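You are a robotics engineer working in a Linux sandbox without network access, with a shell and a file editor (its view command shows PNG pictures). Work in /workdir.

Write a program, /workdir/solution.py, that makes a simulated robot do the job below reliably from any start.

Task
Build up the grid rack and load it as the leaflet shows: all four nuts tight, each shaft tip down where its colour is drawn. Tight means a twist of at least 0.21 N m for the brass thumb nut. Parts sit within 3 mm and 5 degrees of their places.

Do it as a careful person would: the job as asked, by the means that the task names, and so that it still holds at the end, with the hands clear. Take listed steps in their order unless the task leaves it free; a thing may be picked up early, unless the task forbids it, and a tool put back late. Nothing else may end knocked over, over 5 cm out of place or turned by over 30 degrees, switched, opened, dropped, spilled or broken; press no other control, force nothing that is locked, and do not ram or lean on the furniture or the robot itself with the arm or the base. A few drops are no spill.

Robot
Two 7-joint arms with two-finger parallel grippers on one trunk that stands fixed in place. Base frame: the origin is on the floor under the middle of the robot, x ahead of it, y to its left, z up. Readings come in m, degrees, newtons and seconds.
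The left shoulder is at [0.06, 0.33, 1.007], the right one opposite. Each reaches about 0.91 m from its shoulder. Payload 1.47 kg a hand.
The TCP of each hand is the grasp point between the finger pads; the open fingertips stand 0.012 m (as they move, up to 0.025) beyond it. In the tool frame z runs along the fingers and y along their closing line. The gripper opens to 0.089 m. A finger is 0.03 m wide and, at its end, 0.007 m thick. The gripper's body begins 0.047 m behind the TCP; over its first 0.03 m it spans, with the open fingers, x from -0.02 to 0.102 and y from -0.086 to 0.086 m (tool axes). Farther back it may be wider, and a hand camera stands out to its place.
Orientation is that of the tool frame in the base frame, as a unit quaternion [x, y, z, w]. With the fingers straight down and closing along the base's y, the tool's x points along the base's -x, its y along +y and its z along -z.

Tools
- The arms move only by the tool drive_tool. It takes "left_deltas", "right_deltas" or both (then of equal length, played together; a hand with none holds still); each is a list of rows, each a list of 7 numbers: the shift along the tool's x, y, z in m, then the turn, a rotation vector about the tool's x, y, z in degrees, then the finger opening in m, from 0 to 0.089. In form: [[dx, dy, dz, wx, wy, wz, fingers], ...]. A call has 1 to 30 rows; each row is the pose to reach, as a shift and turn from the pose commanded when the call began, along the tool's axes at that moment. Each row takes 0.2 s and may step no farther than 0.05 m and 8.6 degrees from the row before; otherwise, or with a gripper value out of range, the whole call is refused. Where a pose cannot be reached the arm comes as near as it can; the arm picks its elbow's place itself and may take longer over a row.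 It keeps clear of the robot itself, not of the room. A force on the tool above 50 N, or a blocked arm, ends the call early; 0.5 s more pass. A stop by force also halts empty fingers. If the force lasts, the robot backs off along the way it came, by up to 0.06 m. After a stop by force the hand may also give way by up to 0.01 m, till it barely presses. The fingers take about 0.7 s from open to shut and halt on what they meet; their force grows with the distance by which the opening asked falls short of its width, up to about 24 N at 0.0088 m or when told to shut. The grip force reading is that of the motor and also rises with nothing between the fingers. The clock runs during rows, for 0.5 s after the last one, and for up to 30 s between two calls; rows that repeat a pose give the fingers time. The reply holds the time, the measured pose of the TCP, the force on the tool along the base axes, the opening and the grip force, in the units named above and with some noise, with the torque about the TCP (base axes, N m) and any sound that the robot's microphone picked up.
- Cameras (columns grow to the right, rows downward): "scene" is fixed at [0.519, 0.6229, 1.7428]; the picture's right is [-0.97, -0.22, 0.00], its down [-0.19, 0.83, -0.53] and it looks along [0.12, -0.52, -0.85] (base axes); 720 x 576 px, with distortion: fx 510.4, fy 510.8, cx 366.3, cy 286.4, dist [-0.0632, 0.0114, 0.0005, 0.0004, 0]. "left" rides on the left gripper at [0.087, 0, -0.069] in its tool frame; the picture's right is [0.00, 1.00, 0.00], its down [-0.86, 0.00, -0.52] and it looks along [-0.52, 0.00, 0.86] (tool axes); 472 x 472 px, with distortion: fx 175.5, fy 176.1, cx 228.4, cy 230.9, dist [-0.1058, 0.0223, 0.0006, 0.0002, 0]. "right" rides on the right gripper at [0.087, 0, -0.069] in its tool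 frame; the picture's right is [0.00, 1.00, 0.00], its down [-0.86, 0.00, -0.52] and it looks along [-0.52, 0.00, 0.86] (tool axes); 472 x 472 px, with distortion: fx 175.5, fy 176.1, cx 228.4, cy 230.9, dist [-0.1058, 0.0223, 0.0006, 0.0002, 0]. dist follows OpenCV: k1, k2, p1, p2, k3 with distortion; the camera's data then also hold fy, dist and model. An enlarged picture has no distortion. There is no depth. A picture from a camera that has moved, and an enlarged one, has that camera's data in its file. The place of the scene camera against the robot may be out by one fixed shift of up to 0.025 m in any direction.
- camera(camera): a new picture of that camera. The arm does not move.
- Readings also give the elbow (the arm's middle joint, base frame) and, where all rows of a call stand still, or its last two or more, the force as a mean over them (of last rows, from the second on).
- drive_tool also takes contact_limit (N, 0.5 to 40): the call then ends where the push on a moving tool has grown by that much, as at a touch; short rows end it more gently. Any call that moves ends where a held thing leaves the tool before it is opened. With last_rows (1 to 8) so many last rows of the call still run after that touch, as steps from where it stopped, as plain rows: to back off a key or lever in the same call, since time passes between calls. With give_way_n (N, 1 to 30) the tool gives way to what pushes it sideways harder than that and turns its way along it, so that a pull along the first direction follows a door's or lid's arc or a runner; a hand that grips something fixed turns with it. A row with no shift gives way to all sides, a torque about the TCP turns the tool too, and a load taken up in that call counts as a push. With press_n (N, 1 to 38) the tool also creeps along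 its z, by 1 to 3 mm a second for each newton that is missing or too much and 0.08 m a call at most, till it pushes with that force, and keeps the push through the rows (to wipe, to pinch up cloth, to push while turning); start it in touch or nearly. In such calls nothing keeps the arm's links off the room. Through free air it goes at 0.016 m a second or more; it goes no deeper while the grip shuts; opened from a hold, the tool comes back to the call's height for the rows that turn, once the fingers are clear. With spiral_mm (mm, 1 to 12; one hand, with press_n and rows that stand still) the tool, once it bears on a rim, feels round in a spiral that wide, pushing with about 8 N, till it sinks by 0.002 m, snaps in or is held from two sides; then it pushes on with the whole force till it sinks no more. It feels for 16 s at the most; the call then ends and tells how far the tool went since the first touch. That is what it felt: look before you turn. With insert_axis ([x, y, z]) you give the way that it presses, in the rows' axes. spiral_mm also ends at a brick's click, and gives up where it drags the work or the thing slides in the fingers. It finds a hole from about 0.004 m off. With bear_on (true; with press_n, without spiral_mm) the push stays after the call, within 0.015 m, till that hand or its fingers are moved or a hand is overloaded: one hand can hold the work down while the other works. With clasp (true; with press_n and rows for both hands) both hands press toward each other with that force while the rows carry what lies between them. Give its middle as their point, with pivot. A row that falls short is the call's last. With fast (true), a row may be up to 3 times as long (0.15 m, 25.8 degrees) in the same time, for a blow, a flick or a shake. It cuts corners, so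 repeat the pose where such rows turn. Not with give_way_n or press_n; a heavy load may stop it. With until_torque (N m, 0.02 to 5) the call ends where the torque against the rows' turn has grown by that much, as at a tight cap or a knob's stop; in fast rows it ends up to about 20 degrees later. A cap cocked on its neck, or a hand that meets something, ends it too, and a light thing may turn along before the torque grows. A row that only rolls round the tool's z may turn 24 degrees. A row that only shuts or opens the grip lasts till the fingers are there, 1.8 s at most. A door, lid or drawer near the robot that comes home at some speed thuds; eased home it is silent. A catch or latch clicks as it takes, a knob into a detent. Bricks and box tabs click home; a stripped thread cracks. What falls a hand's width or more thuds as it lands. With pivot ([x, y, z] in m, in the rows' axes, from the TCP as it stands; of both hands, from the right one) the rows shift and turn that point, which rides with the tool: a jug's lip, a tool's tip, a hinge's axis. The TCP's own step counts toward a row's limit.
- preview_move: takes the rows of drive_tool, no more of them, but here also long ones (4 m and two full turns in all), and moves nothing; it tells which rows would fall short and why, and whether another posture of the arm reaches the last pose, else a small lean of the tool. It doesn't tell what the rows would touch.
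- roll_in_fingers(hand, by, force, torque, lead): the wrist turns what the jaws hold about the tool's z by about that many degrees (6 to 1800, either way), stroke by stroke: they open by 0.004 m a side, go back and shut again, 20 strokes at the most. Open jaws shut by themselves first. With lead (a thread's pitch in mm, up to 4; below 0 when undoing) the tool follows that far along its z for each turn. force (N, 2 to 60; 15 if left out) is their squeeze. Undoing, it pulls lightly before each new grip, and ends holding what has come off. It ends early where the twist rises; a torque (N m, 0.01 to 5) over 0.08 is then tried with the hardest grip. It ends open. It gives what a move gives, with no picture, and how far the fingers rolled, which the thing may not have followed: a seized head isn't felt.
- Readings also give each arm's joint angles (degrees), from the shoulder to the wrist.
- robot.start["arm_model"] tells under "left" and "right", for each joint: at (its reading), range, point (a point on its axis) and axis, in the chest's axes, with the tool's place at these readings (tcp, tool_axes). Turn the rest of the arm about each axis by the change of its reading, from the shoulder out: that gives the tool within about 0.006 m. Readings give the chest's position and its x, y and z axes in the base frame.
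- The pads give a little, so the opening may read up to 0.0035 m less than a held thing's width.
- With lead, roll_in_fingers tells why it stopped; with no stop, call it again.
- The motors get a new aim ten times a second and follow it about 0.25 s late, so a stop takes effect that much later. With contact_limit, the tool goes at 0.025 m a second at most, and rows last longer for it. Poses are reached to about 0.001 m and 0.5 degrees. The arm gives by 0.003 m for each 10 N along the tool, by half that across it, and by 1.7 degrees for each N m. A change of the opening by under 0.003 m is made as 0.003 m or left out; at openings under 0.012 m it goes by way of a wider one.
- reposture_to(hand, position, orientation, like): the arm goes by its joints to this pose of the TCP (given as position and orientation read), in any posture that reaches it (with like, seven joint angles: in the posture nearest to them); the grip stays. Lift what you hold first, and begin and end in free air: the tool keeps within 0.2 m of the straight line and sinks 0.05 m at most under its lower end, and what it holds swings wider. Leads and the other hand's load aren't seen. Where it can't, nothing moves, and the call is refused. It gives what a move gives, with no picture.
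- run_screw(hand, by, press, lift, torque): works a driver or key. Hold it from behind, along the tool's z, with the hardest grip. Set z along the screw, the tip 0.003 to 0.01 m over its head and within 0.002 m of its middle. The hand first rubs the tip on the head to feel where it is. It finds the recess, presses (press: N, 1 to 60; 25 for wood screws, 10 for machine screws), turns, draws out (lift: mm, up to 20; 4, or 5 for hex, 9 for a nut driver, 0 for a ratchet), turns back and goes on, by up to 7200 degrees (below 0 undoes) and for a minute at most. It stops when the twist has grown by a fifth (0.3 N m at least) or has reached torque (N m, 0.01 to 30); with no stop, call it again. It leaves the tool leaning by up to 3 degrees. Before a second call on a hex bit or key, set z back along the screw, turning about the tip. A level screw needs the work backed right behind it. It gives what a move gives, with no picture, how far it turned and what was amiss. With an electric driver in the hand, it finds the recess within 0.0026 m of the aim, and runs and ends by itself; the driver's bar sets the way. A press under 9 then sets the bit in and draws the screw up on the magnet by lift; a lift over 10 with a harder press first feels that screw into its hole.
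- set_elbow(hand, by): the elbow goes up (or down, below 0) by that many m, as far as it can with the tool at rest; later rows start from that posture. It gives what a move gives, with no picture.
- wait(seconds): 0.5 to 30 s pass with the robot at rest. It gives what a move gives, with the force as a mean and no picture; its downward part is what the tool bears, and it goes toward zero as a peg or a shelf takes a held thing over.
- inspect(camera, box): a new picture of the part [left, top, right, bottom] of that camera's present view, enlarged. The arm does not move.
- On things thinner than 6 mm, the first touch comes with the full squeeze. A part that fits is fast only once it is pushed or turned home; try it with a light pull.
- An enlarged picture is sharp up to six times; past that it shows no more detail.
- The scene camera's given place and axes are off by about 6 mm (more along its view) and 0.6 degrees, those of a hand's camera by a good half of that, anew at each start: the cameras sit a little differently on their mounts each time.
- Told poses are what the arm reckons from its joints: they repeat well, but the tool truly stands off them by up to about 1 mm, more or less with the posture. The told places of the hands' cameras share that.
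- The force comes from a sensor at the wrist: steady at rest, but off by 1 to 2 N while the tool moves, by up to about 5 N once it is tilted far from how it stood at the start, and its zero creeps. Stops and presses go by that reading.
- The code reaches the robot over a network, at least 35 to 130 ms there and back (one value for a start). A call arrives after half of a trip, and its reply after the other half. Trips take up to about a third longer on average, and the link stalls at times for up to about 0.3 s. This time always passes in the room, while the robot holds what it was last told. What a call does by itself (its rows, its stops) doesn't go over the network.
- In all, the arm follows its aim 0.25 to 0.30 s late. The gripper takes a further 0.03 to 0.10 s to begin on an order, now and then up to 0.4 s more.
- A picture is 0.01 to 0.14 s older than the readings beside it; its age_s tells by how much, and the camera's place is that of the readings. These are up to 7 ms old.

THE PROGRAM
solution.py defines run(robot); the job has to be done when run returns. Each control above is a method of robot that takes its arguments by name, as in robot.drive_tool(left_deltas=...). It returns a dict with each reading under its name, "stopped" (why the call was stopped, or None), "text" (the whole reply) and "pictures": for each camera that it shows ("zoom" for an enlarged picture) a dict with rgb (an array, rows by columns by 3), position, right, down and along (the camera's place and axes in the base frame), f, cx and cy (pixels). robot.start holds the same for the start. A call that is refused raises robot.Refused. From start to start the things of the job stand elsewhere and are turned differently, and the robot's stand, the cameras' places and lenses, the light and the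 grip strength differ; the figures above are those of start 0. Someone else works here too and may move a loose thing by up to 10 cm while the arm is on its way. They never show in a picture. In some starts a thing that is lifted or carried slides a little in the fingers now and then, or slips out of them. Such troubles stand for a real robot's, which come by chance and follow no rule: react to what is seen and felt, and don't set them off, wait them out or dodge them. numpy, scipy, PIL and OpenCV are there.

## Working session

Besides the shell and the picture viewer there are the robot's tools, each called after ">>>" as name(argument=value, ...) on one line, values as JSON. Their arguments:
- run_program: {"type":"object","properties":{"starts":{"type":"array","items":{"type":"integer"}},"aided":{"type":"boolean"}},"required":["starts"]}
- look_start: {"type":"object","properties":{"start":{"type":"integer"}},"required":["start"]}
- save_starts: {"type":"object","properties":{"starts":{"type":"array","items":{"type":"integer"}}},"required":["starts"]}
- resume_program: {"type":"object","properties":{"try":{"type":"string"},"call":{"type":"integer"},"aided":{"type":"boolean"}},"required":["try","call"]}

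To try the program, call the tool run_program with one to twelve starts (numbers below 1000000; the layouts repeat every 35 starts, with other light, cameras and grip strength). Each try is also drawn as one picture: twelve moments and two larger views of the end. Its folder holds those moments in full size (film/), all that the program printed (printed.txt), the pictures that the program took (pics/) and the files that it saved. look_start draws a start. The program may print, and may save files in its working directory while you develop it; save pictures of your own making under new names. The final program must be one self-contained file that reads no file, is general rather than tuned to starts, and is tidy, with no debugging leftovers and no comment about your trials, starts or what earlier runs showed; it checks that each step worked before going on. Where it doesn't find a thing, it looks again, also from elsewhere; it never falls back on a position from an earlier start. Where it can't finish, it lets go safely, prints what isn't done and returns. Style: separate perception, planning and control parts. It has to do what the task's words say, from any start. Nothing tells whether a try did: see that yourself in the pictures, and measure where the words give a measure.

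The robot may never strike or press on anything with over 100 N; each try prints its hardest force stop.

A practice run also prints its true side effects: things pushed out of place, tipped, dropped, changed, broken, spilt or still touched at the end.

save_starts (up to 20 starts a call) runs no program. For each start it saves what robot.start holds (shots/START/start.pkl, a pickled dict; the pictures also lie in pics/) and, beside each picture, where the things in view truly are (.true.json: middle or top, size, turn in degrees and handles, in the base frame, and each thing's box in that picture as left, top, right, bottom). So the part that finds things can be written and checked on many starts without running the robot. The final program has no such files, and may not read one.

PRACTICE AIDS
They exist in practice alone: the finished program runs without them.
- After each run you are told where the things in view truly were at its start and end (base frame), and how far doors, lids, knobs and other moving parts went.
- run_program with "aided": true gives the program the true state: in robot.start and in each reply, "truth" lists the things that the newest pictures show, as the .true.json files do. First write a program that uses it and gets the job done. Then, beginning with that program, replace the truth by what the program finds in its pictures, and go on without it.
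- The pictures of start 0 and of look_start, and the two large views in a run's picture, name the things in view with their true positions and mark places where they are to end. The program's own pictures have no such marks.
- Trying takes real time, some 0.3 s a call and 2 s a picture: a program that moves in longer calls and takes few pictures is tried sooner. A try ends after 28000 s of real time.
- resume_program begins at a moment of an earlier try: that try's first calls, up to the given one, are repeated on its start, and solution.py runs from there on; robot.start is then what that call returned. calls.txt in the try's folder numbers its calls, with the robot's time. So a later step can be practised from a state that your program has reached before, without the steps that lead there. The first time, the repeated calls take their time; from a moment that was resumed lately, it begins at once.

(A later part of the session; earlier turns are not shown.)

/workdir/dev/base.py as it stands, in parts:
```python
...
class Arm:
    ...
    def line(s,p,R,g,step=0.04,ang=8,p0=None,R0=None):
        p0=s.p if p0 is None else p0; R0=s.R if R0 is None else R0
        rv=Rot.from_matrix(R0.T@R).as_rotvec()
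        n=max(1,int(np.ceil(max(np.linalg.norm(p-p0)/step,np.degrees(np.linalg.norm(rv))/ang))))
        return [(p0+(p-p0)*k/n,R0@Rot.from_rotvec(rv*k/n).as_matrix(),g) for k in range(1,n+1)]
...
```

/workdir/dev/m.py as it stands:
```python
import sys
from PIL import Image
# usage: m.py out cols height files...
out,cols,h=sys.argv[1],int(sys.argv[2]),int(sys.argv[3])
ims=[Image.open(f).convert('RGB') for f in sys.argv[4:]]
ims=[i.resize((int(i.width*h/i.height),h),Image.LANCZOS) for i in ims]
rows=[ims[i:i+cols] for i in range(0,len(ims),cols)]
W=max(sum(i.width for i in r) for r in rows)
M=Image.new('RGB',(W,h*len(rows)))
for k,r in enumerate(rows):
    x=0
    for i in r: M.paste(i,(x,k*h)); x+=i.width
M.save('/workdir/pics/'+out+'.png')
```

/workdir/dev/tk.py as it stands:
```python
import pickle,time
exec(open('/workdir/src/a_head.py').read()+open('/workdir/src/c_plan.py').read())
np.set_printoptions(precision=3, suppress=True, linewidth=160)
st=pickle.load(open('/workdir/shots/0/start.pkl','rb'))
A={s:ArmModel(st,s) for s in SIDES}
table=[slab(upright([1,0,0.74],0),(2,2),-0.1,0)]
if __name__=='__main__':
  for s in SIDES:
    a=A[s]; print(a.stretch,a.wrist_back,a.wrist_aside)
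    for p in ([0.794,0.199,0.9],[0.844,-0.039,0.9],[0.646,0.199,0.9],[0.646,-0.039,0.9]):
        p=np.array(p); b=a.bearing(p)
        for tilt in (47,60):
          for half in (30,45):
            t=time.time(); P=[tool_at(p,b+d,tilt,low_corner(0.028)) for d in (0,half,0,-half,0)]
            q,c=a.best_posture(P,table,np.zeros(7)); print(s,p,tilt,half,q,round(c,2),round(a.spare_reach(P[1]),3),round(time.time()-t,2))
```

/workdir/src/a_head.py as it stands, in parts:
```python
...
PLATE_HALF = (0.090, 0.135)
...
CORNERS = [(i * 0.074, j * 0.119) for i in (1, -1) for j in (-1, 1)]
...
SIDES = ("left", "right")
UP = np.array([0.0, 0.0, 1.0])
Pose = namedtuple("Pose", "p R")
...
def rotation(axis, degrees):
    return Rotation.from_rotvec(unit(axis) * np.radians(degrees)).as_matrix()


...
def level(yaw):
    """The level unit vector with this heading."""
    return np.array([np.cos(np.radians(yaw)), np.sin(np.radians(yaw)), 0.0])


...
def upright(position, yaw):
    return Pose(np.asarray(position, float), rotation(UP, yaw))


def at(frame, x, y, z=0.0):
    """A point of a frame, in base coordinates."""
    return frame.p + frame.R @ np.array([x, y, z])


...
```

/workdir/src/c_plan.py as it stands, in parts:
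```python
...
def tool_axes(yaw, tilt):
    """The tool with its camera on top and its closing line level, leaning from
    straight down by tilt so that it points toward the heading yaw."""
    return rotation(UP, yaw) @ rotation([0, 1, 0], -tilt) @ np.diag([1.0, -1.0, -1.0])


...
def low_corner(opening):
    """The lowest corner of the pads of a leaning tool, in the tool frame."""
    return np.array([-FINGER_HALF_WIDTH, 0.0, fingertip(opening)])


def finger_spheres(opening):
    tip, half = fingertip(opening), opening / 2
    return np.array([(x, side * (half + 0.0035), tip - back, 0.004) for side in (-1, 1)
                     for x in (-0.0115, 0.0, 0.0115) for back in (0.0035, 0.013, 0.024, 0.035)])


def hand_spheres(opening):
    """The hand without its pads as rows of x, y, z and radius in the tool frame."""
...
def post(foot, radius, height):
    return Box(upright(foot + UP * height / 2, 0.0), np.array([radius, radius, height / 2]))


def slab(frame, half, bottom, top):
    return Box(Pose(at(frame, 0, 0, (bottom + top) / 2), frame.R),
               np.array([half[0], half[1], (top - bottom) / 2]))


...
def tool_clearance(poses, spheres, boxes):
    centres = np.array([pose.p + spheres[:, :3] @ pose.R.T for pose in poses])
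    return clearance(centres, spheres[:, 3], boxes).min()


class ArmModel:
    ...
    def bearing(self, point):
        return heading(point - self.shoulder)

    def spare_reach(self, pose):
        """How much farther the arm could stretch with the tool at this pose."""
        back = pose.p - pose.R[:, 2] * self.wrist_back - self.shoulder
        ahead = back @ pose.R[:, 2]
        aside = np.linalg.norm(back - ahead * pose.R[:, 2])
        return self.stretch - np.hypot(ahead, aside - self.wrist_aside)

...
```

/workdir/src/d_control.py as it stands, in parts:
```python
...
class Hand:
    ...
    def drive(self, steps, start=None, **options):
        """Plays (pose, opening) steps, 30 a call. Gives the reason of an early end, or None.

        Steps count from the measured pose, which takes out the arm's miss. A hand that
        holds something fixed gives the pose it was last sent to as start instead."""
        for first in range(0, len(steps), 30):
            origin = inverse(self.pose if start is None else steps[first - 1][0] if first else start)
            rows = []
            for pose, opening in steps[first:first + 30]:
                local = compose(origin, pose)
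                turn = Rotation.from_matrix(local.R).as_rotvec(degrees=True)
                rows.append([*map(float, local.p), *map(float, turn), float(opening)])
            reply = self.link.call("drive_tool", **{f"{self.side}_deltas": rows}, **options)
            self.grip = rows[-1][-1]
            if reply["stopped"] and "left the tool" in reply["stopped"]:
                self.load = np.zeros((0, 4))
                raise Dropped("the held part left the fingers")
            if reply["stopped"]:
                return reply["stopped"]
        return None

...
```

```bash
cd /workdir; d=runs/$(ls runs | tail -1); grep -v -E "camera" $d/log.txt | sed 's/array//g;s/np.float64//g;s/drive_tool//;s/_deltas//' | cut -c1-250 | head -48
```

```text
#1 t141  {'left': 4} p[0.6757, 0.1192, 1.0969] q[20, 19, 1, 79, -9, 62, 24] F[0.1, 0.0, -0.1] T[0.0, 0.01, 0.01] w0.0595 g0.0 
  enter right [ 29.  39. -19.  62.  12.  81.  11.] 1.4
#2 t143 reposture_to {'hand': 'right'} p[0.6775, -0.1398, 0.9801] q[29, 39, -21, 62, 13, 81, 11] F[0.2, -0.5, 0.1] T[0.08, 0.02, 0.0] w0.0888 g0.0 
#3 t145  {'right': 5} p[0.6781, -0.1391, 0.8295] q[30, 44, -18, 78, 14, 60, 9] F[0.2, -0.2, -0.5] T[0.04, 0.03, 0.01] w0.048 g0.1 
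#4 t146  {'right': 1} p[0.6782, -0.1405, 0.8297] q[30, 44, -18, 79, 14, 59, 9] F[0.0, -0.3, -0.3] T[0.05, 0.0, 0.01] w0.048 g0.1 
#5 t147  {'right': 1} p[0.6786, -0.1395, 0.8313] q[30, 44, -18, 78, 14, 60, 9] F[0.1, -0.4, -0.3] T[0.07, 0.03, 0.01] w0.0484 g0.0 
#6 t148  {'right': 1} p[0.6776, -0.1405, 0.8297] q[30, 44, -18, 78, 14, 60, 9] F[0.1, -0.1, -0.3] T[0.03, 0.01, 0.0] w0.048 g0.0 
#8 t150  {'right': 4, 'contact_limit': 5} p[0.6778, -0.1402, 0.7893] q[30, 47, -17, 80, 15, 55, 9] F[0.1, -0.2, -0.1] T[0.03, 0.02, 0.01] w0.048 g0.0 
#9 t152  {'right': 1} p[0.6778, -0.1401, 0.7895] q[30, 47, -17, 80, 15, 55, 9] F[0.1, 0.1, -0.1] T[0.04, 0.08, 0.0] w0.032 g27.3 
#10 t153 wait {'seconds': 0.5} p[0.6778, -0.1401, 0.7895] q[30, 47, -17, 80, 15, 55, 9] F[-0.1, 0.3, 0.0] T[0.03, 0.02, -0.01] w0.032 g27.6 
#11 t155  {'right': 6} p[0.6784, -0.1402, 0.8999] q[29, 40, -18, 73, 12, 69, 11] F[0.0, -0.4, -9.3] T[0.06, 0.05, -0.01] w0.032 g28.0 
#12 t156 wait {'seconds': 0.5} p[0.6785, -0.14, 0.8999] q[29, 40, -18, 73, 12, 69, 11] F[-0.1, -0.4, -9.5] T[0.06, 0.04, 0.0] w0.032 g27.8 
>> weight [-0.03 -0.46 -9.2 ] [0.06 0.04 0.  ] 0.032
>> lifted {'name': 'red banded shaft', 'centre': [0.661, -0.14, 0.89], 'size': [0.047, 0.047, 0.18], 'yaw': 126.0, 'tilt': 90, 'foot_top_z': [0.866, 0.914]}
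#14 t161  {'right': 23} p[0.66, -0.0811, 1.0279] q[-7, 30, 11, 101, 94, 77, -131] F[0.8, -0.6, -9.6] T[0.02, 0.02, 0.1] w0.032 g28.5 
>> upright {'name': 'red banded shaft', 'centre': [0.662, -0.072, 1.01], 'size': [0.047, 0.047, 0.18], 'yaw': 81.0, 'tilt': 0, 'foot_top_z': [0.92, 1.1]}
  enter left [  8.  23.  15.  76.  42.  60. -74.] 1.0
#17 t165 reposture_to {'hand': 'left'} p[0.6497, -0.02, 1.1435] q[6, 23, 17, 76, 41, 60, -74] F[0.0, 0.4, -0.2] T[-0.05, -0.01, 0.01] w0.0595 g0.1 
#18 t169  {'left': 4, 'contact_limit': 6} p[0.6591, -0.0796, 1.0912] q[12, 30, 18, 74, 39, 51, -73] F[-0.3, -0.1, -0.2] T[-0.01, -0.04, 0.04] w0.0595 g0.2 
#21 t171  {'left': 1} p[0.6616, -0.0783, 1.0921] q[12, 30, 18, 74, 39, 51, -73] F[2.8, 0.8, 0.8] T[0.02, -0.13, 0.1] w0.0428 g27.6 
#22 t172 wait {'seconds': 0.5} p[0.6616, -0.0783, 1.0921] q[12, 30, 18, 74, 39, 51, -73] F[2.9, 0.4, 0.8] T[0.04, -0.02, 0.3] w0.0428 g28.3 
[2.8  1.23 0.9 ] 0.0428
#23 t174  {'right': 1} p[0.66, -0.0806, 1.029] q[-7, 30, 11, 101, 94, 78, -131] F[0.5, 0.0, -1.0] T[0.15, 0.0, 0.06] w0.0595 g0.1 
>> taken {'name': 'red banded shaft', 'centre': [0.658, -0.074, 1.006], 'size': [0.047, 0.047, 0.18], 'yaw': 81.0, 'tilt': 0, 'foot_top_z': [0.916, 1.097]}
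#25 t175  {'right': 3} p[0.6455, -0.1589, 1.0277] q[-13, 27, 8, 104, 90, 85, -131] F[0.6, -0.1, -0.5] T[0.08, 0.01, 0.07] w0.0595 g0.1 
#27 t179  {'left': 8} p[0.761, 0.0018, 1.1031] q[36, 29, -13, 80, 14, 22, -9] F[0.7, -0.3, -8.7] T[0.01, 0.02, -0.01] w0.0428 g27.8 
#28 t179  {'left': 1} p[0.7617, 0.0011, 1.0998] q[36, 30, -14, 79, 14, 22, -9] F[0.3, -0.2, -8.6] T[0.02, -0.02, 0.01] w0.0428 g27.6 
#29 t180  {'left': 1} p[0.7609, 0.0001, 1.1001] q[36, 30, -14, 80, 14, 22, -8] F[0.4, 0.0, -8.8] T[-0.01, 0.0, -0.01] w0.0428 g27.3 
#30 t181  {'left': 1} p[0.7611, 0.0012, 1.0998] q[36, 30, -13, 80, 14, 22, -9] F[0.5, -0.5, -8.6] T[0.04, 0.05, 0.02] w0.0428 g27.7 
>> over {'name': 'red banded shaft', 'centre': [0.755, 0.004, 1.017], 'size': [0.047, 0.047, 0.18], 'yaw': 135.0, 'tilt': 0, 'foot_top_z': [0.927, 1.107]}
#33 t188  {'left': 19, 'contact_limit': 6} p[0.7622, -0.0001, 0.9775] q[32, 36, -6, 89, 17, 5, -14] F[1.8, -1.9, -5.0] T[-0.11, -0.04, 0.0] w0.0428 g27.4 stopped in row 14 (left hand): CONTACT
>> in {'name': 'red banded shaft', 'centre': [0.756, 0.003, 0.895], 'size': [0.047, 0.047, 0.18], 'yaw': 135.0, 'tilt': 0, 'foot_top_z': [0.805, 0.985]}
#35 t190  {'left': 1} p[0.7613, 0.001, 0.9767] q[32, 36, -7, 90, 17, 5, -13] F[0.1, -0.3, 0.0] T[0.04, 0.01, 0.03] w0.0605 g0.0 
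>> free {'name': 'red banded shaft', 'centre': [0.758, 0.0, 0.867], 'size': [0.047, 0.047, 0.18], 'yaw': 148.0, 'tilt': 22, 'foot_top_z': [0.773, 0.961]}
#37 t191  {'left': 3} p[0.7618, 0.001, 1.0755] q[35, 30, -12, 82, 14, 18, -9] F[0.0, -0.1, 0.3] T[0.04, 0.02, 0.01] w0.0605 g0.0 
  enter right [ 25.  35. -20.  69.  11.  79.   6.] 1.3
#39 t195 reposture_to {'hand': 'right'} p[0.6781, -0.1978, 0.9796] q[27, 35, -24, 68, 14, 79, 5] F[-0.1, -0.3, -0.2] T[0.04, -0.01, 0.0] w0.0595 g0.0 
#40 t197  {'right': 5} p[0.6777, -0.1982, 0.8299] q[27, 41, -20, 83, 16, 58, 3] F[-0.1, -0.5, -0.2] T[0.09, -0.03, 0.02] w0.0476 g0.1 
#42 t200  {'right': 4, 'contact_limit': 5} p[0.6784, -0.1972, 0.7904] q[26, 45, -19, 85, 17, 53, 2] F[-0.2, -0.1, 0.0] T[0.01, -0.03, 0.01] w0.0476 g0.0 
#43 t201  {'right': 1} p[0.6782, -0.1982, 0.7908] q[26, 44, -19, 85, 17, 53, 2] F[-1.9, -1.6, 0.8] T[-0.02, -0.01, -0.04] w0.032 g28.0 
#44 t202 wait {'seconds': 0.5} p[0.6782, -0.1982, 0.7908] q[26, 44, -19, 85, 17, 53, 2] F[-1.9, -1.9, 0.5] T[-0.01, -0.03, -0.01] w0.032 g27.8 
#45 t204  {'right': 6} p[0.6781, -0.1969, 0.8989] q[27, 37, -20, 78, 13, 68, 5] F[-0.1, -0.1, -9.4] T[0.02, 0.04, 0.01] w0.032 g28.2 
#46 t205 wait {'seconds': 0.5} p[0.6782, -0.1968, 0.8991] q[27, 37, -20, 78, 13, 68, 5] F[0.0, -0.3, -9.3] T[0.04, 0.06, 0.01] w0.032 g27.9 
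>> weight [  2.04   1.59 -10.03] [0.04 0.06 0.01] 0.032
>> lifted {'name': 'blue banded shaft', 'centre': [0.66, -0.197, 0.888], 'size': [0.047, 0.047, 0.18], 'yaw': -130.0, 'tilt': 90, 'foot_top_z': [0.864, 0.913]}
#48 t211  {'right': 23} p[0.6592, -0.0812, 1.0286] q[-6, 29, 10, 101, 94, 78, -131] F[0.6, 0.1, -10.0] T[0.04, 0.0, 0.09] w0.032 g28.5 
>> upright {'name': 'blue banded shaft', 'centre': [0.661, -0.07, 1.01], 'size': [0.047, 0.047, 0.18], 'yaw': 80.0, 'tilt': 0, 'foot_top_z': [0.92, 1.1]}
  enter left [  8.  23.  15.  76.  42.  60. -74.] 1.0
```

```bash
cd /workdir/runs/019_start2; python3 ../../dev/m.py a 4 400 g0.png u0.png h0.png hr0.png t0.png o0.png f0.png film/$(ls film | sed -n 3p) && echo ok; ls film
```

```text
ok
00_138s.png
01_145s.png
02_153s.png
03_161s.png
04_171s.png
05_180s.png
06_190s.png
07_200s.png
08_211s.png
09_222s.png
10_235s.png
11_238s.png
```

View /workdir/pics/a.png

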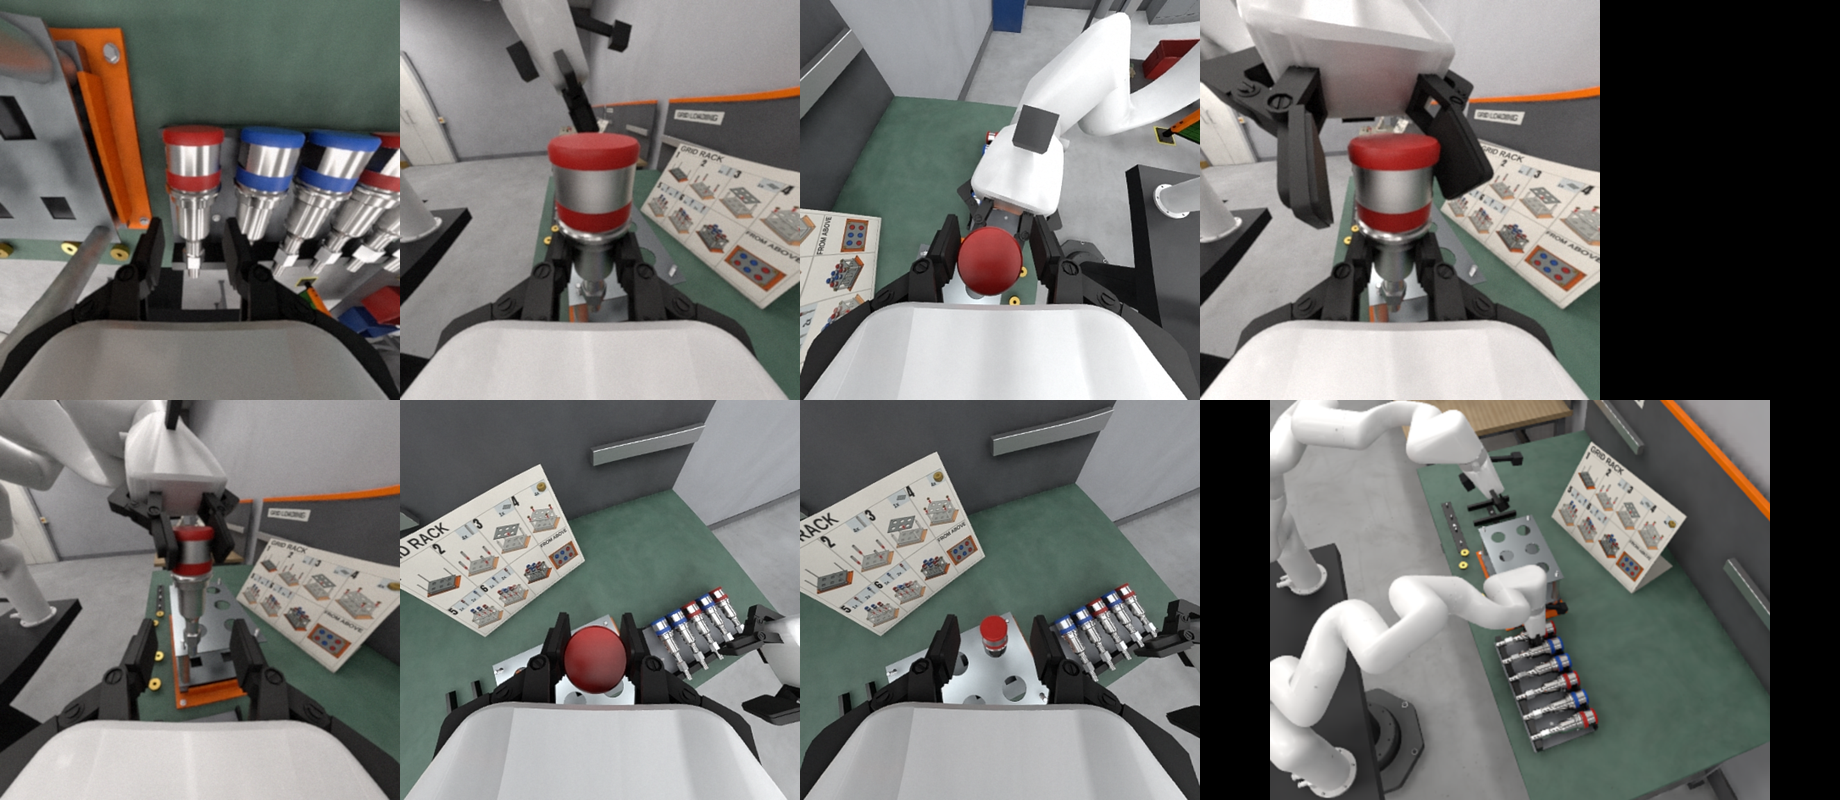

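```bash
cd /workdir
cd dev; cat > t1.py <<'E'
from tk import *
import json,collections
S=collections.defaultdict(list)
for n in range(20):
    T=json.load(open(f'../shots/{n}/pics/'+[f for f in __import__('os').listdir(f'../shots/{n}/pics') if 'scene.true' in f][0]))
    T=T if isinstance(T,list) else T['things']
    p=[t for t in T if 'plate' in t['name']][0]; c=p.get('centre') or p.get('middle'); S[(round(c[0]-.01,2),round(c[1]-.33,2))].append(n)
print(dict(S))
a=A['left']
for (rx,ry) in sorted(S)+[(.77,-.02)]:
    out=[]
    for phi in (0,10,15,20,25):
        for al in range(0,30):
            R=rotation([0,1,0],-al)@rotation([1,0,0],-phi)@tool_axes(-90,0)
            s1=a.spare_reach(Pose(np.array([rx,ry,.92]),R)); s2=a.spare_reach(Pose(np.array([rx+.01,ry+.33,.80]),R))
            if min(s1,s2)>0.004: break
        out.append((phi,al,round(s1*1000),round(s2*1000)))
    print(rx,ry,out)
E
python3 t1.py
```

```text
{(0.72, 0.08): [0, 2, 3, 4, 6, 11, 12, 14, 17, 19], (0.77, -0.02): [1], (0.72, 0.03): [5, 7, 10, 13, 18], (0.72, -0.02): [8], (0.77, 0.08): [9], (0.72, 0.13): [15, 16]}
0.72 -0.02 [(0, 12, 6, 104), (10, 7, 7, 83), (15, 4, 5, 69), (20, 2, 6, 59), (25, 0, 7, 49)]
0.72 0.03 [(0, 6, 5, 79), (10, 2, 7, 58), (15, 0, 7, 47), (20, 0, 15, 44), (25, 0, 23, 41)]
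0.72 0.08 [(0, 2, 7, 57), (10, 0, 14, 42), (15, 0, 22, 38), (20, 0, 28, 34), (25, 0, 35, 29)]
0.72 0.13 [(0, 0, 15, 41), (10, 0, 27, 31), (15, 0, 33, 26), (20, 0, 38, 20), (25, 0, 43, 14)]
0.77 -0.02 [(0, 24, 7, 98), (10, 19, 7, 80), (15, 16, 4, 67), (20, 14, 5, 56), (25, 13, 7, 49)]
0.77 0.08 [(0, 13, 8, 53), (10, 9, 5, 31), (15, 8, 7, 22), (20, 6, 5, 9), (25, 7, 14, 8)]
0.77 -0.02 [(0, 24, 7, 98), (10, 19, 7, 80), (15, 16, 4, 67), (20, 14, 5, 56), (25, 13, 7, 49)]
```

```bash
cd /workdir/dev; cat > t2.py <<'E'
import json,os,numpy as np,cv2
from PIL import Image
im=np.full((900,1400,3),255,np.uint8)
def px(x,y): return (int(700-y*1000),int(620-x*1000))
def rect(cx,cy,hx,hy,c): cv2.rectangle(im,px(cx+hx,cy+hy),px(cx-hx,cy-hy),c,1)
rect(0,0,.1,.165,(255,120,0)); rect(0,0,.09,.135,(0,0,0)); rect(.01,.33,.09,.135,(0,0,0)); rect(-.06,-.365,.09,.17,(0,0,255)); rect(-.138,.31,.015,.12,(0,0,0)); cv2.line(im,px(-.2,-.7),px(-.2,.7),(0,0,0))
for n in range(20):
    seen={}
    for f in os.listdir(f'../shots/{n}/pics'):
        if 'true' not in f: continue
        T=json.load(open(f'../shots/{n}/pics/'+f)); T=T if isinstance(T,list) else T['things']
        for t in T: seen[(t['name'],tuple(t['centre']))]=t
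    T=list(seen.values()); p=[t for t in T if 'plate' in t['name']][0]['centre']; rx,ry=p[0]-.01,p[1]-.33; k=0
    for t in T:
        c=t['centre']
        if 'nut' in t['name']: k+=1; u=px(c[0]-rx,c[1]-ry); cv2.circle(im,u,14,(200,150,0),1); cv2.putText(im,str(n),(u[0]-9,u[1]+5),0,.45,(0,0,0))
        if 'leaf' in t['name']: print(n,t['centre'],t['yaw'],t['size']); u=px(c[0]-rx,c[1]-ry); cv2.putText(im,'L%d'%n,u,0,.5,(255,0,0))
    if k<4: print('start',n,'nuts seen',k)
Image.fromarray(im).save('../pics/a.png')
E
python3 t2.py && python3 m.py b 4 384 $(for n in 1 3 4 5 6 7 8 9 10 13 15 16; do ls ../shots/$n/pics/*scene.png; done) && echo ok
```

```text
ok
```

View /workdir/pics/a.png

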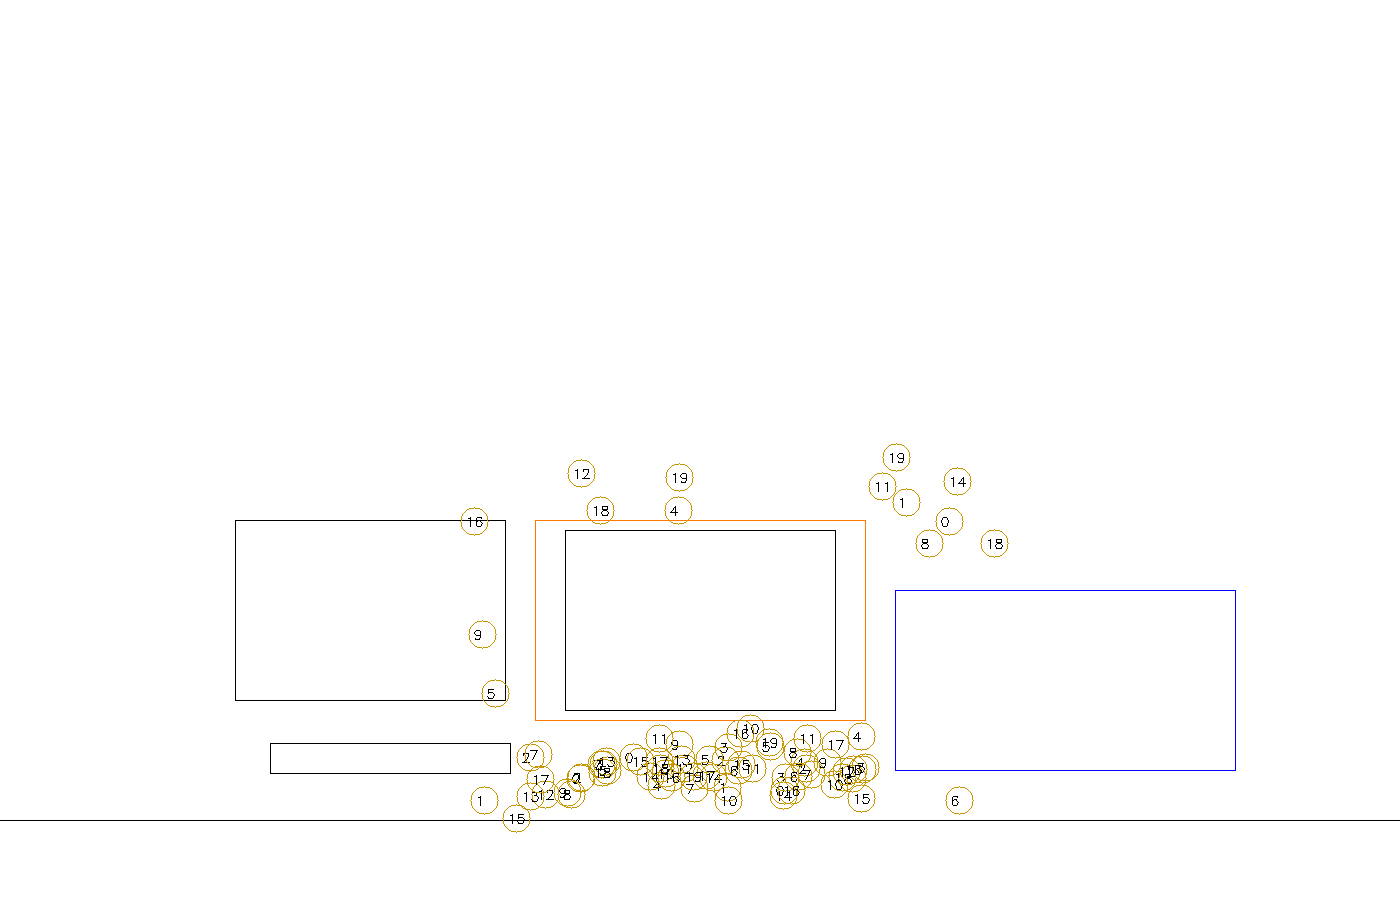

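View /workdir/pics/b.png

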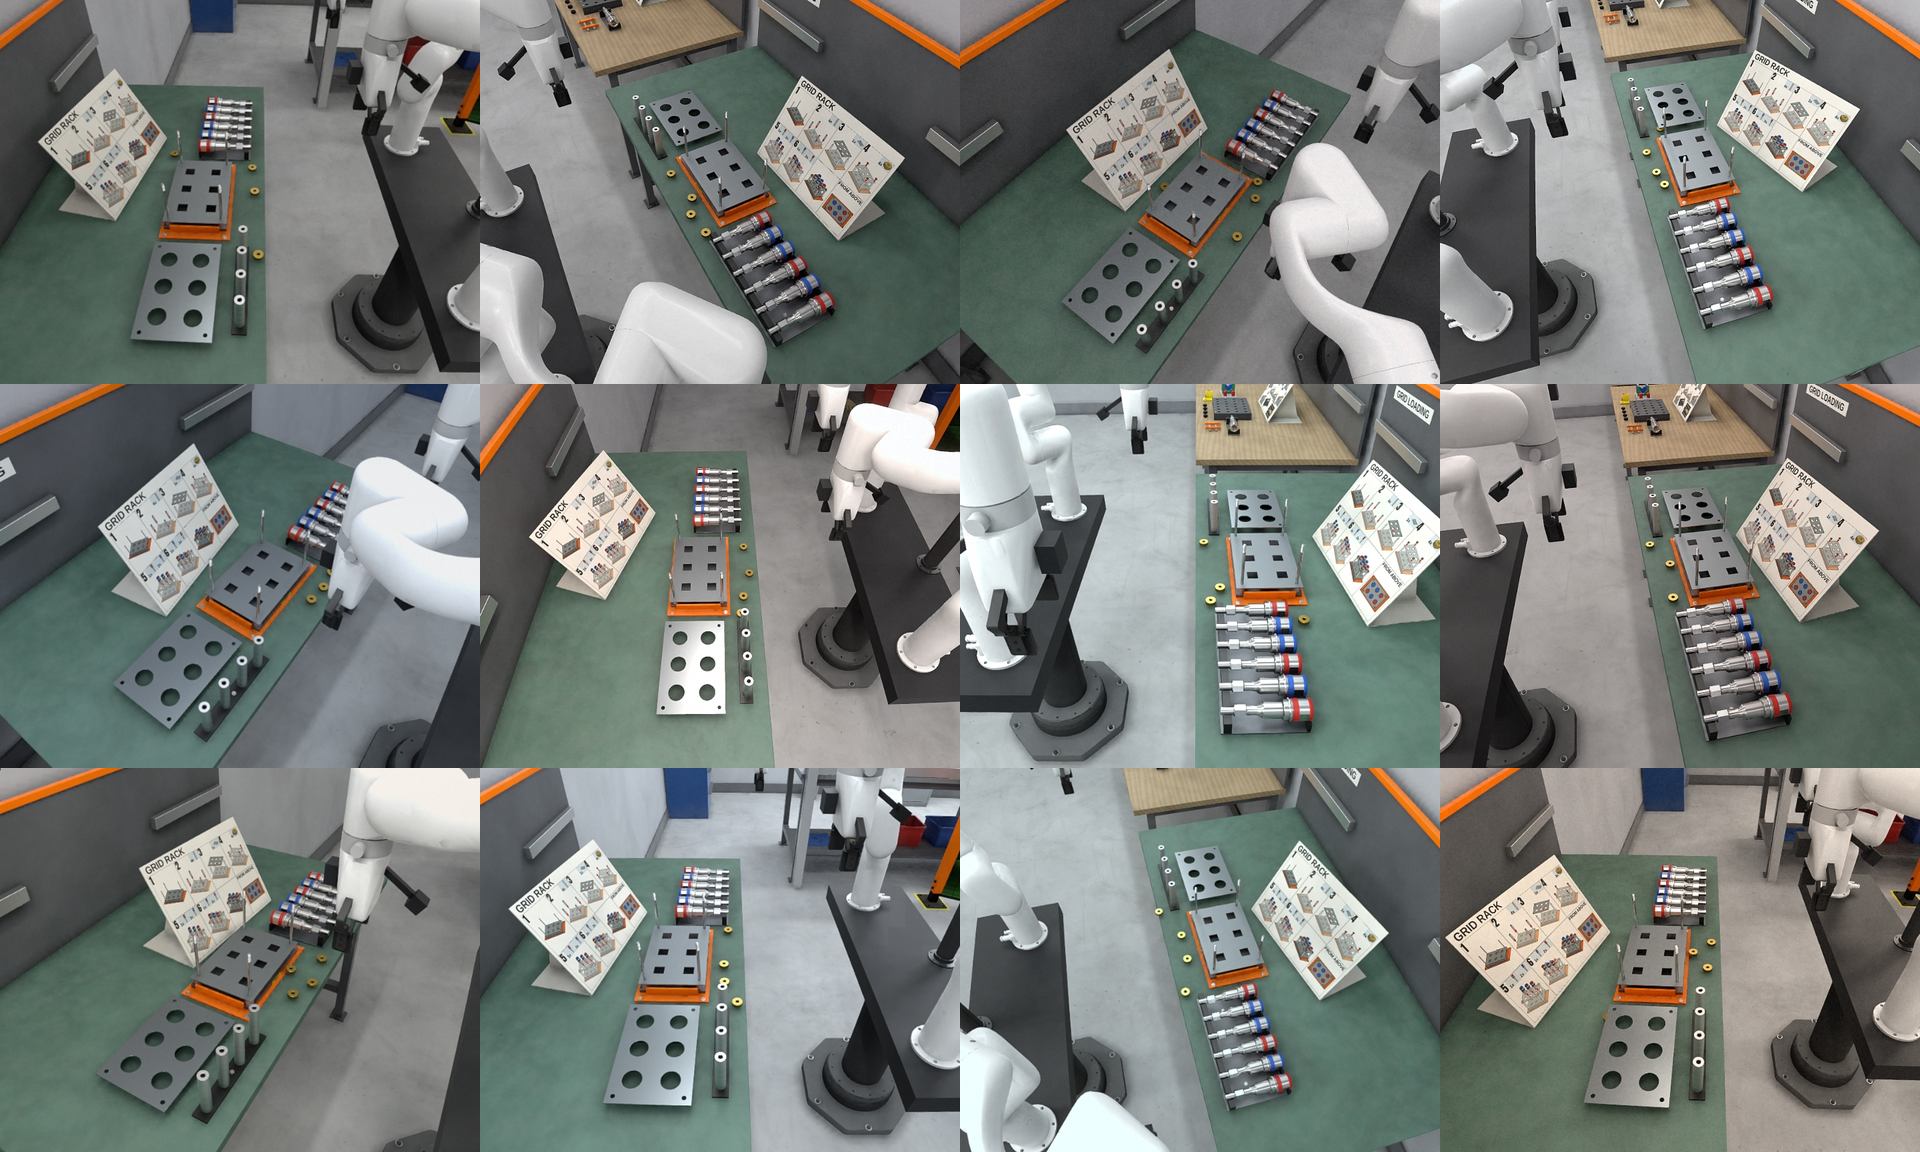

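```bash
cd /workdir; python3 dev/m.py a 3 560 runs/004_start0/rack1.png runs/004_start0/rack2.png runs/004_start0/rack3.png && python3 - <<'E'
import json,os
for n in (4,10,16,18,12,5,9,6,1):
    seen={}
    for f in os.listdir(f'shots/{n}/pics'):
        if 'true' in f:
            T=json.load(open(f'shots/{n}/pics/'+f)); T=T if isinstance(T,list) else T['things']
            for t in T:
                if 'nut' in t['name']: seen[tuple(t['centre'])]=t['tilt']
    print(n,seen)
E
```

```text
4 {(0.604, -0.081, 0.747): 0, (0.554, 0.119, 0.747): 0, (0.83, 0.102, 0.748): 3, (0.578, -0.024, 0.747): 0}
10 {(0.612, -0.02, 0.748): 4, (0.567, 0.065, 0.747): 0, (0.555, -0.104, 0.747): 0, (0.54, 0.002, 0.747): 0}
16 {(0.562, 0.159, 0.747): 0, (0.819, 0.356, 0.747): 0, (0.55, 0.039, 0.747): 0, (0.607, 0.09, 0.748): 3}
18 {(0.568, 0.128, 0.747): 0, (0.572, 0.07, 0.747): 0, (0.83, 0.13, 0.748): 3, (0.796, -0.264, 0.747): 0}
12 {(0.867, 0.199, 0.747): 0, (0.572, 0.096, 0.747): 0, (0.546, 0.235, 0.747): 0, (0.569, -0.066, 0.747): 0}
5 {(0.57, 0.123, 0.747): 0, (0.647, 0.235, 0.747): 0, (0.581, 0.021, 0.747): 0, (0.594, -0.04, 0.747): 0}
9 {(0.598, 0.213, 0.747): 0, (0.756, 0.298, 0.747): 0, (0.628, -0.047, 0.747): 0, (0.646, 0.101, 0.747): 0}
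6 {(0.57, 0.042, 0.747): 0, (0.564, -0.018, 0.747): 0, (0.571, -0.082, 0.747): 0, (0.54, -0.179, 0.747): 0}
1 {(0.59, 0.196, 0.747): 0, (0.603, -0.047, 0.747): 0, (0.613, -0.162, 0.747): 0, (0.888, -0.226, 0.747): 0}
```

View /workdir/pics/a.png

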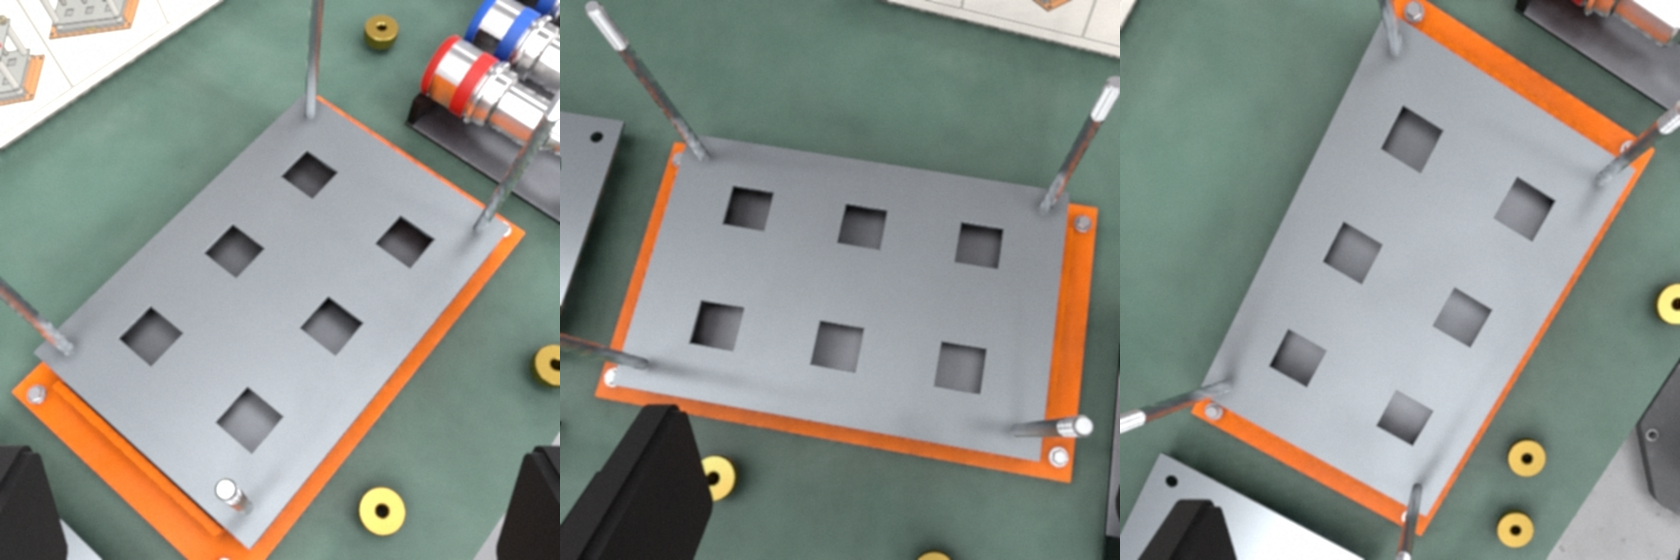

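```bash
cd /workdir/dev; cat > t3.py <<'E'
from tk import *
import json,os
def world(n):
    seen={}
    for f in os.listdir(f'../shots/{n}/pics'):
        if 'true' in f:
            T=json.load(open(f'../shots/{n}/pics/'+f)); T=T if isinstance(T,list) else T['things']
            for t in T: seen[(t['name'],tuple(t['centre']))]=t
    T=list(seen.values()); p=[t for t in T if 'plate' in t['name']][0]['centre']
    return upright([p[0]-.01,p[1]-.33,.78],0),[np.array(t['centre']) for t in T if 'nut' in t['name']]
def boxes(r,built):
    B=[slab(r,PLATE_HALF,-.04,0),slab(r,(.075,.148),-.04,-.01),slab(Pose(at(r,-.06,-.365),r.R),(.095,.17),-.04,.024)]
    B+=[post(at(r,*c),.0113 if built else .004,.126) for c in CORNERS]
    if built: B+=[slab(r,PLATE_HALF,.106,.109)]
    else: B+=[slab(Pose(at(r,.01,.33),r.R),PLATE_HALF,-.04,-.015)]+[post(at(r,-.138,.212+.065*k,-.04),.0113,.112) for k in range(4)]
    return B
def search(c,B,rolls,op=.038):
    best=(-1,); H=hand_spheres(op); F=finger_spheres(op); S=np.vstack([F,H])
    for s in SIDES:
        a=A[s]; b=a.bearing(c)
        for d in range(-90,91,10):
          for tilt in range(15,71,5):
            for roll in rolls:
              for fw in (0,.004):
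                R=rotation(level(b+d),roll)@tool_axes(b+d,tilt)
                p=c+level(b+d)*fw+UP*(.0025-.0075+abs(np.sin(np.radians(roll)))*.024)-R@low_corner(.028); P=Pose(p,R)
                if a.spare_reach(P)<.008: continue
                if tool_clearance([P],H,table)<.003: continue
                g=tool_clearance([P],S,B)
                if g>best[0]: best=(round(g,4),s,d,tilt,roll,fw)
    return best
if __name__=='__main__':
  for n in range(20):
    r,N=world(n)
    for i,c in enumerate(N):
        o=[post(m-UP*.0075,.014,.015) for j,m in enumerate(N) if j!=i]
        b=search(c,boxes(r,1)+o,(0,))
        if b[0]<.008: print(n,(c-r.p)[:2].round(3),'built',b,'early',search(c,boxes(r,0)+o,(0,)),search(c,boxes(r,0)+o,(-20,-10,10,20)))
E
time python3 t3.py | sed 's/np.float64//g'
```

```text
1 [ 0.118 -0.206] built ((-0.0045), 'right', 10, 35, 0, 0.004) early ((0.0055), 'right', -30, 40, 0, 0) ((0.0133), 'right', -40, 25, 20, 0)
4 [-0.116 -0.161] built ((0.0076), 'left', -10, 60, 0, 0) early ((0.0076), 'left', -10, 60, 0, 0) ((0.0115), 'left', -30, 65, 20, 0)
4 [0.11  0.022] built ((-0.0267), 'left', -30, 55, 0, 0) early ((0.0056), 'left', 10, 25, 0, 0.004) ((0.0072), 'left', 10, 25, -10, 0.004)
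10 [-0.108 -0.05 ] built ((0.0063), 'right', -30, 65, 0, 0) early ((0.0063), 'right', -30, 65, 0, 0) ((0.0069), 'right', -30, 65, 20, 0)
12 [0.147 0.119] built ((-0.0078), 'left', -50, 60, 0, 0) early ((-0.0014), 'left', -40, 50, 0, 0) ((0.0124), 'left', -30, 50, -20, 0.004)
18 [0.11 0.1 ] built ((-0.0133), 'left', -30, 45, 0, 0) early ((-0.0076), 'left', 20, 45, 0, 0.004) ((-0.0033), 'left', -10, 55, -20, 0.004)
19 [0.143 0.021] built ((-0.0279), 'left', -20, 60, 0, 0) early ((0.0195), 'left', 10, 35, 0, 0.004) ((0.0208), 'left', 20, 35, -10, 0.004)
real	0m25.914s
user	0m25.677s
sys	0m0.160s
```

```bash
cd /workdir
python3 - <<'E'
import pickle,numpy as np
np.set_printoptions(precision=3,suppress=True)
for f in ('runs/009_start2/n0.pkl','runs/009_start2/n2.pkl','runs/019_start2/g0.pkl','runs/004_start0/rack1.pkl','runs/004_start0/rack0.pkl'):
    p=pickle.load(open(f,'rb')); print(f,{k:(v.shape if k=='rgb' else v) for k,v in p.items()})
print(pickle.load(open('shots/3/start.pkl','rb'))['pictures']['scene'].keys())
E
ls runs/004_start0/*.png runs/005_start0/*.png | tr '\n' ' '; cd runs; python3 ../dev/m.py a 4 420 004_start0/stud*.png 004_start0/spacer*.png 004_start0/sh_top.png 004_start0/leaf*.png 005_start0/*sp*.png && echo ok
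```

```text
runs/009_start2/n0.pkl {'position': array([0.562, 0.2  , 0.881]), 'right': array([-0.253, -0.968,  0.002]), 'down': array([-0.931,  0.243, -0.272]), 'along': array([ 0.263, -0.071, -0.962]), 'f': 624.0, 'cx': 229.8, 'cy': -103.3, 'age_s': 0.038, 'rgb': (472, 472, 3)}
runs/009_start2/n2.pkl {'position': array([0.563, 0.2  , 1.1  ]), 'right': array([-0.252, -0.968,  0.002]), 'down': array([-0.931,  0.242, -0.272]), 'along': array([ 0.263, -0.07 , -0.962]), 'f': 947.3, 'cx': 226.7, 'cy': -266.5, 'age_s': 0.026, 'rgb': (472, 472, 3)}
runs/019_start2/g0.pkl {'position': array([ 0.765, -0.142,  0.899]), 'right': array([-0.002, -1.   , -0.002]), 'down': array([-0.855,  0.001,  0.519]), 'along': array([-0.519,  0.003, -0.855]), 'f': 175.5, 'cx': 228.4, 'cy': 230.9, 'fy': 176.1, 'dist': array([-0.106,  0.022,  0.001,  0.   ,  0.   ]), 'model': 'radial', 'age_s': 0.035, 'rgb': (472, 472, 3)}
runs/004_start0/rack1.pkl {'position': array([0.621, 0.198, 1.111]), 'right': array([-0.764, -0.645,  0.003]), 'down': array([-0.61 ,  0.722, -0.327]), 'along': array([ 0.209, -0.251, -0.945]), 'f': 460.2, 'cx': 235.7, 'cy': 295.1, 'age_s': 0.046, 'rgb': (472, 472, 3), 'tp': array([0.62, 0.2 , 1.  ]), 'tR': array([[ 0.413, -0.764,  0.495],
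       [-0.487, -0.645, -0.589],
       [ 0.769,  0.002, -0.639]])}
runs/004_start0/rack0.pkl {'position': array([0.716, 0.065, 1.105]), 'right': array([-0.341, -0.94 , -0.002]), 'down': array([-0.94 ,  0.341, -0.002]), 'along': array([ 0.003,  0.001, -1.   ]), 'f': 409.4, 'cx': 255.5, 'cy': 234.8, 'age_s': 0.04, 'rgb': (472, 472, 3), 'tp': array([0.68 , 0.08 , 1.001]), 'tR': array([[ 0.803, -0.343,  0.488],
       [-0.295, -0.939, -0.175],
       [ 0.518, -0.004, -0.855]])}
dict_keys(['position', 'right', 'down', 'along', 'f', 'cx', 'cy', 'fy', 'dist', 'model', 'age_s', 'rgb'])
runs/004_start0/film.png runs/004_start0/grip.png runs/004_start0/leaf.png runs/004_start0/pl_side.png runs/004_start0/rack0.png runs/004_start0/rack1.png runs/004_start0/rack2.png runs/004_start0/rack3.png runs/004_start0/rack4.png runs/004_start0/sh_head.png runs/004_start0/sh_side.png runs/004_start0/sh_tip.png runs/004_start0/sh_top.png runs/004_start0/spacer.png runs/004_start0/stud.png runs/005_start0/film.png runs/005_start0/pl0.png runs/005_start0/pl1.png runs/005_start0/pl2.png runs/005_start0/pl3.png runs/005_start0/pl4.png runs/005_start0/pl5.png runs/005_start0/pl6.png runs/005_start0/sp292.png runs/005_start0/sp357.png runs/005_start0/sp422.png runs/005_start0/sp487.png ok
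```

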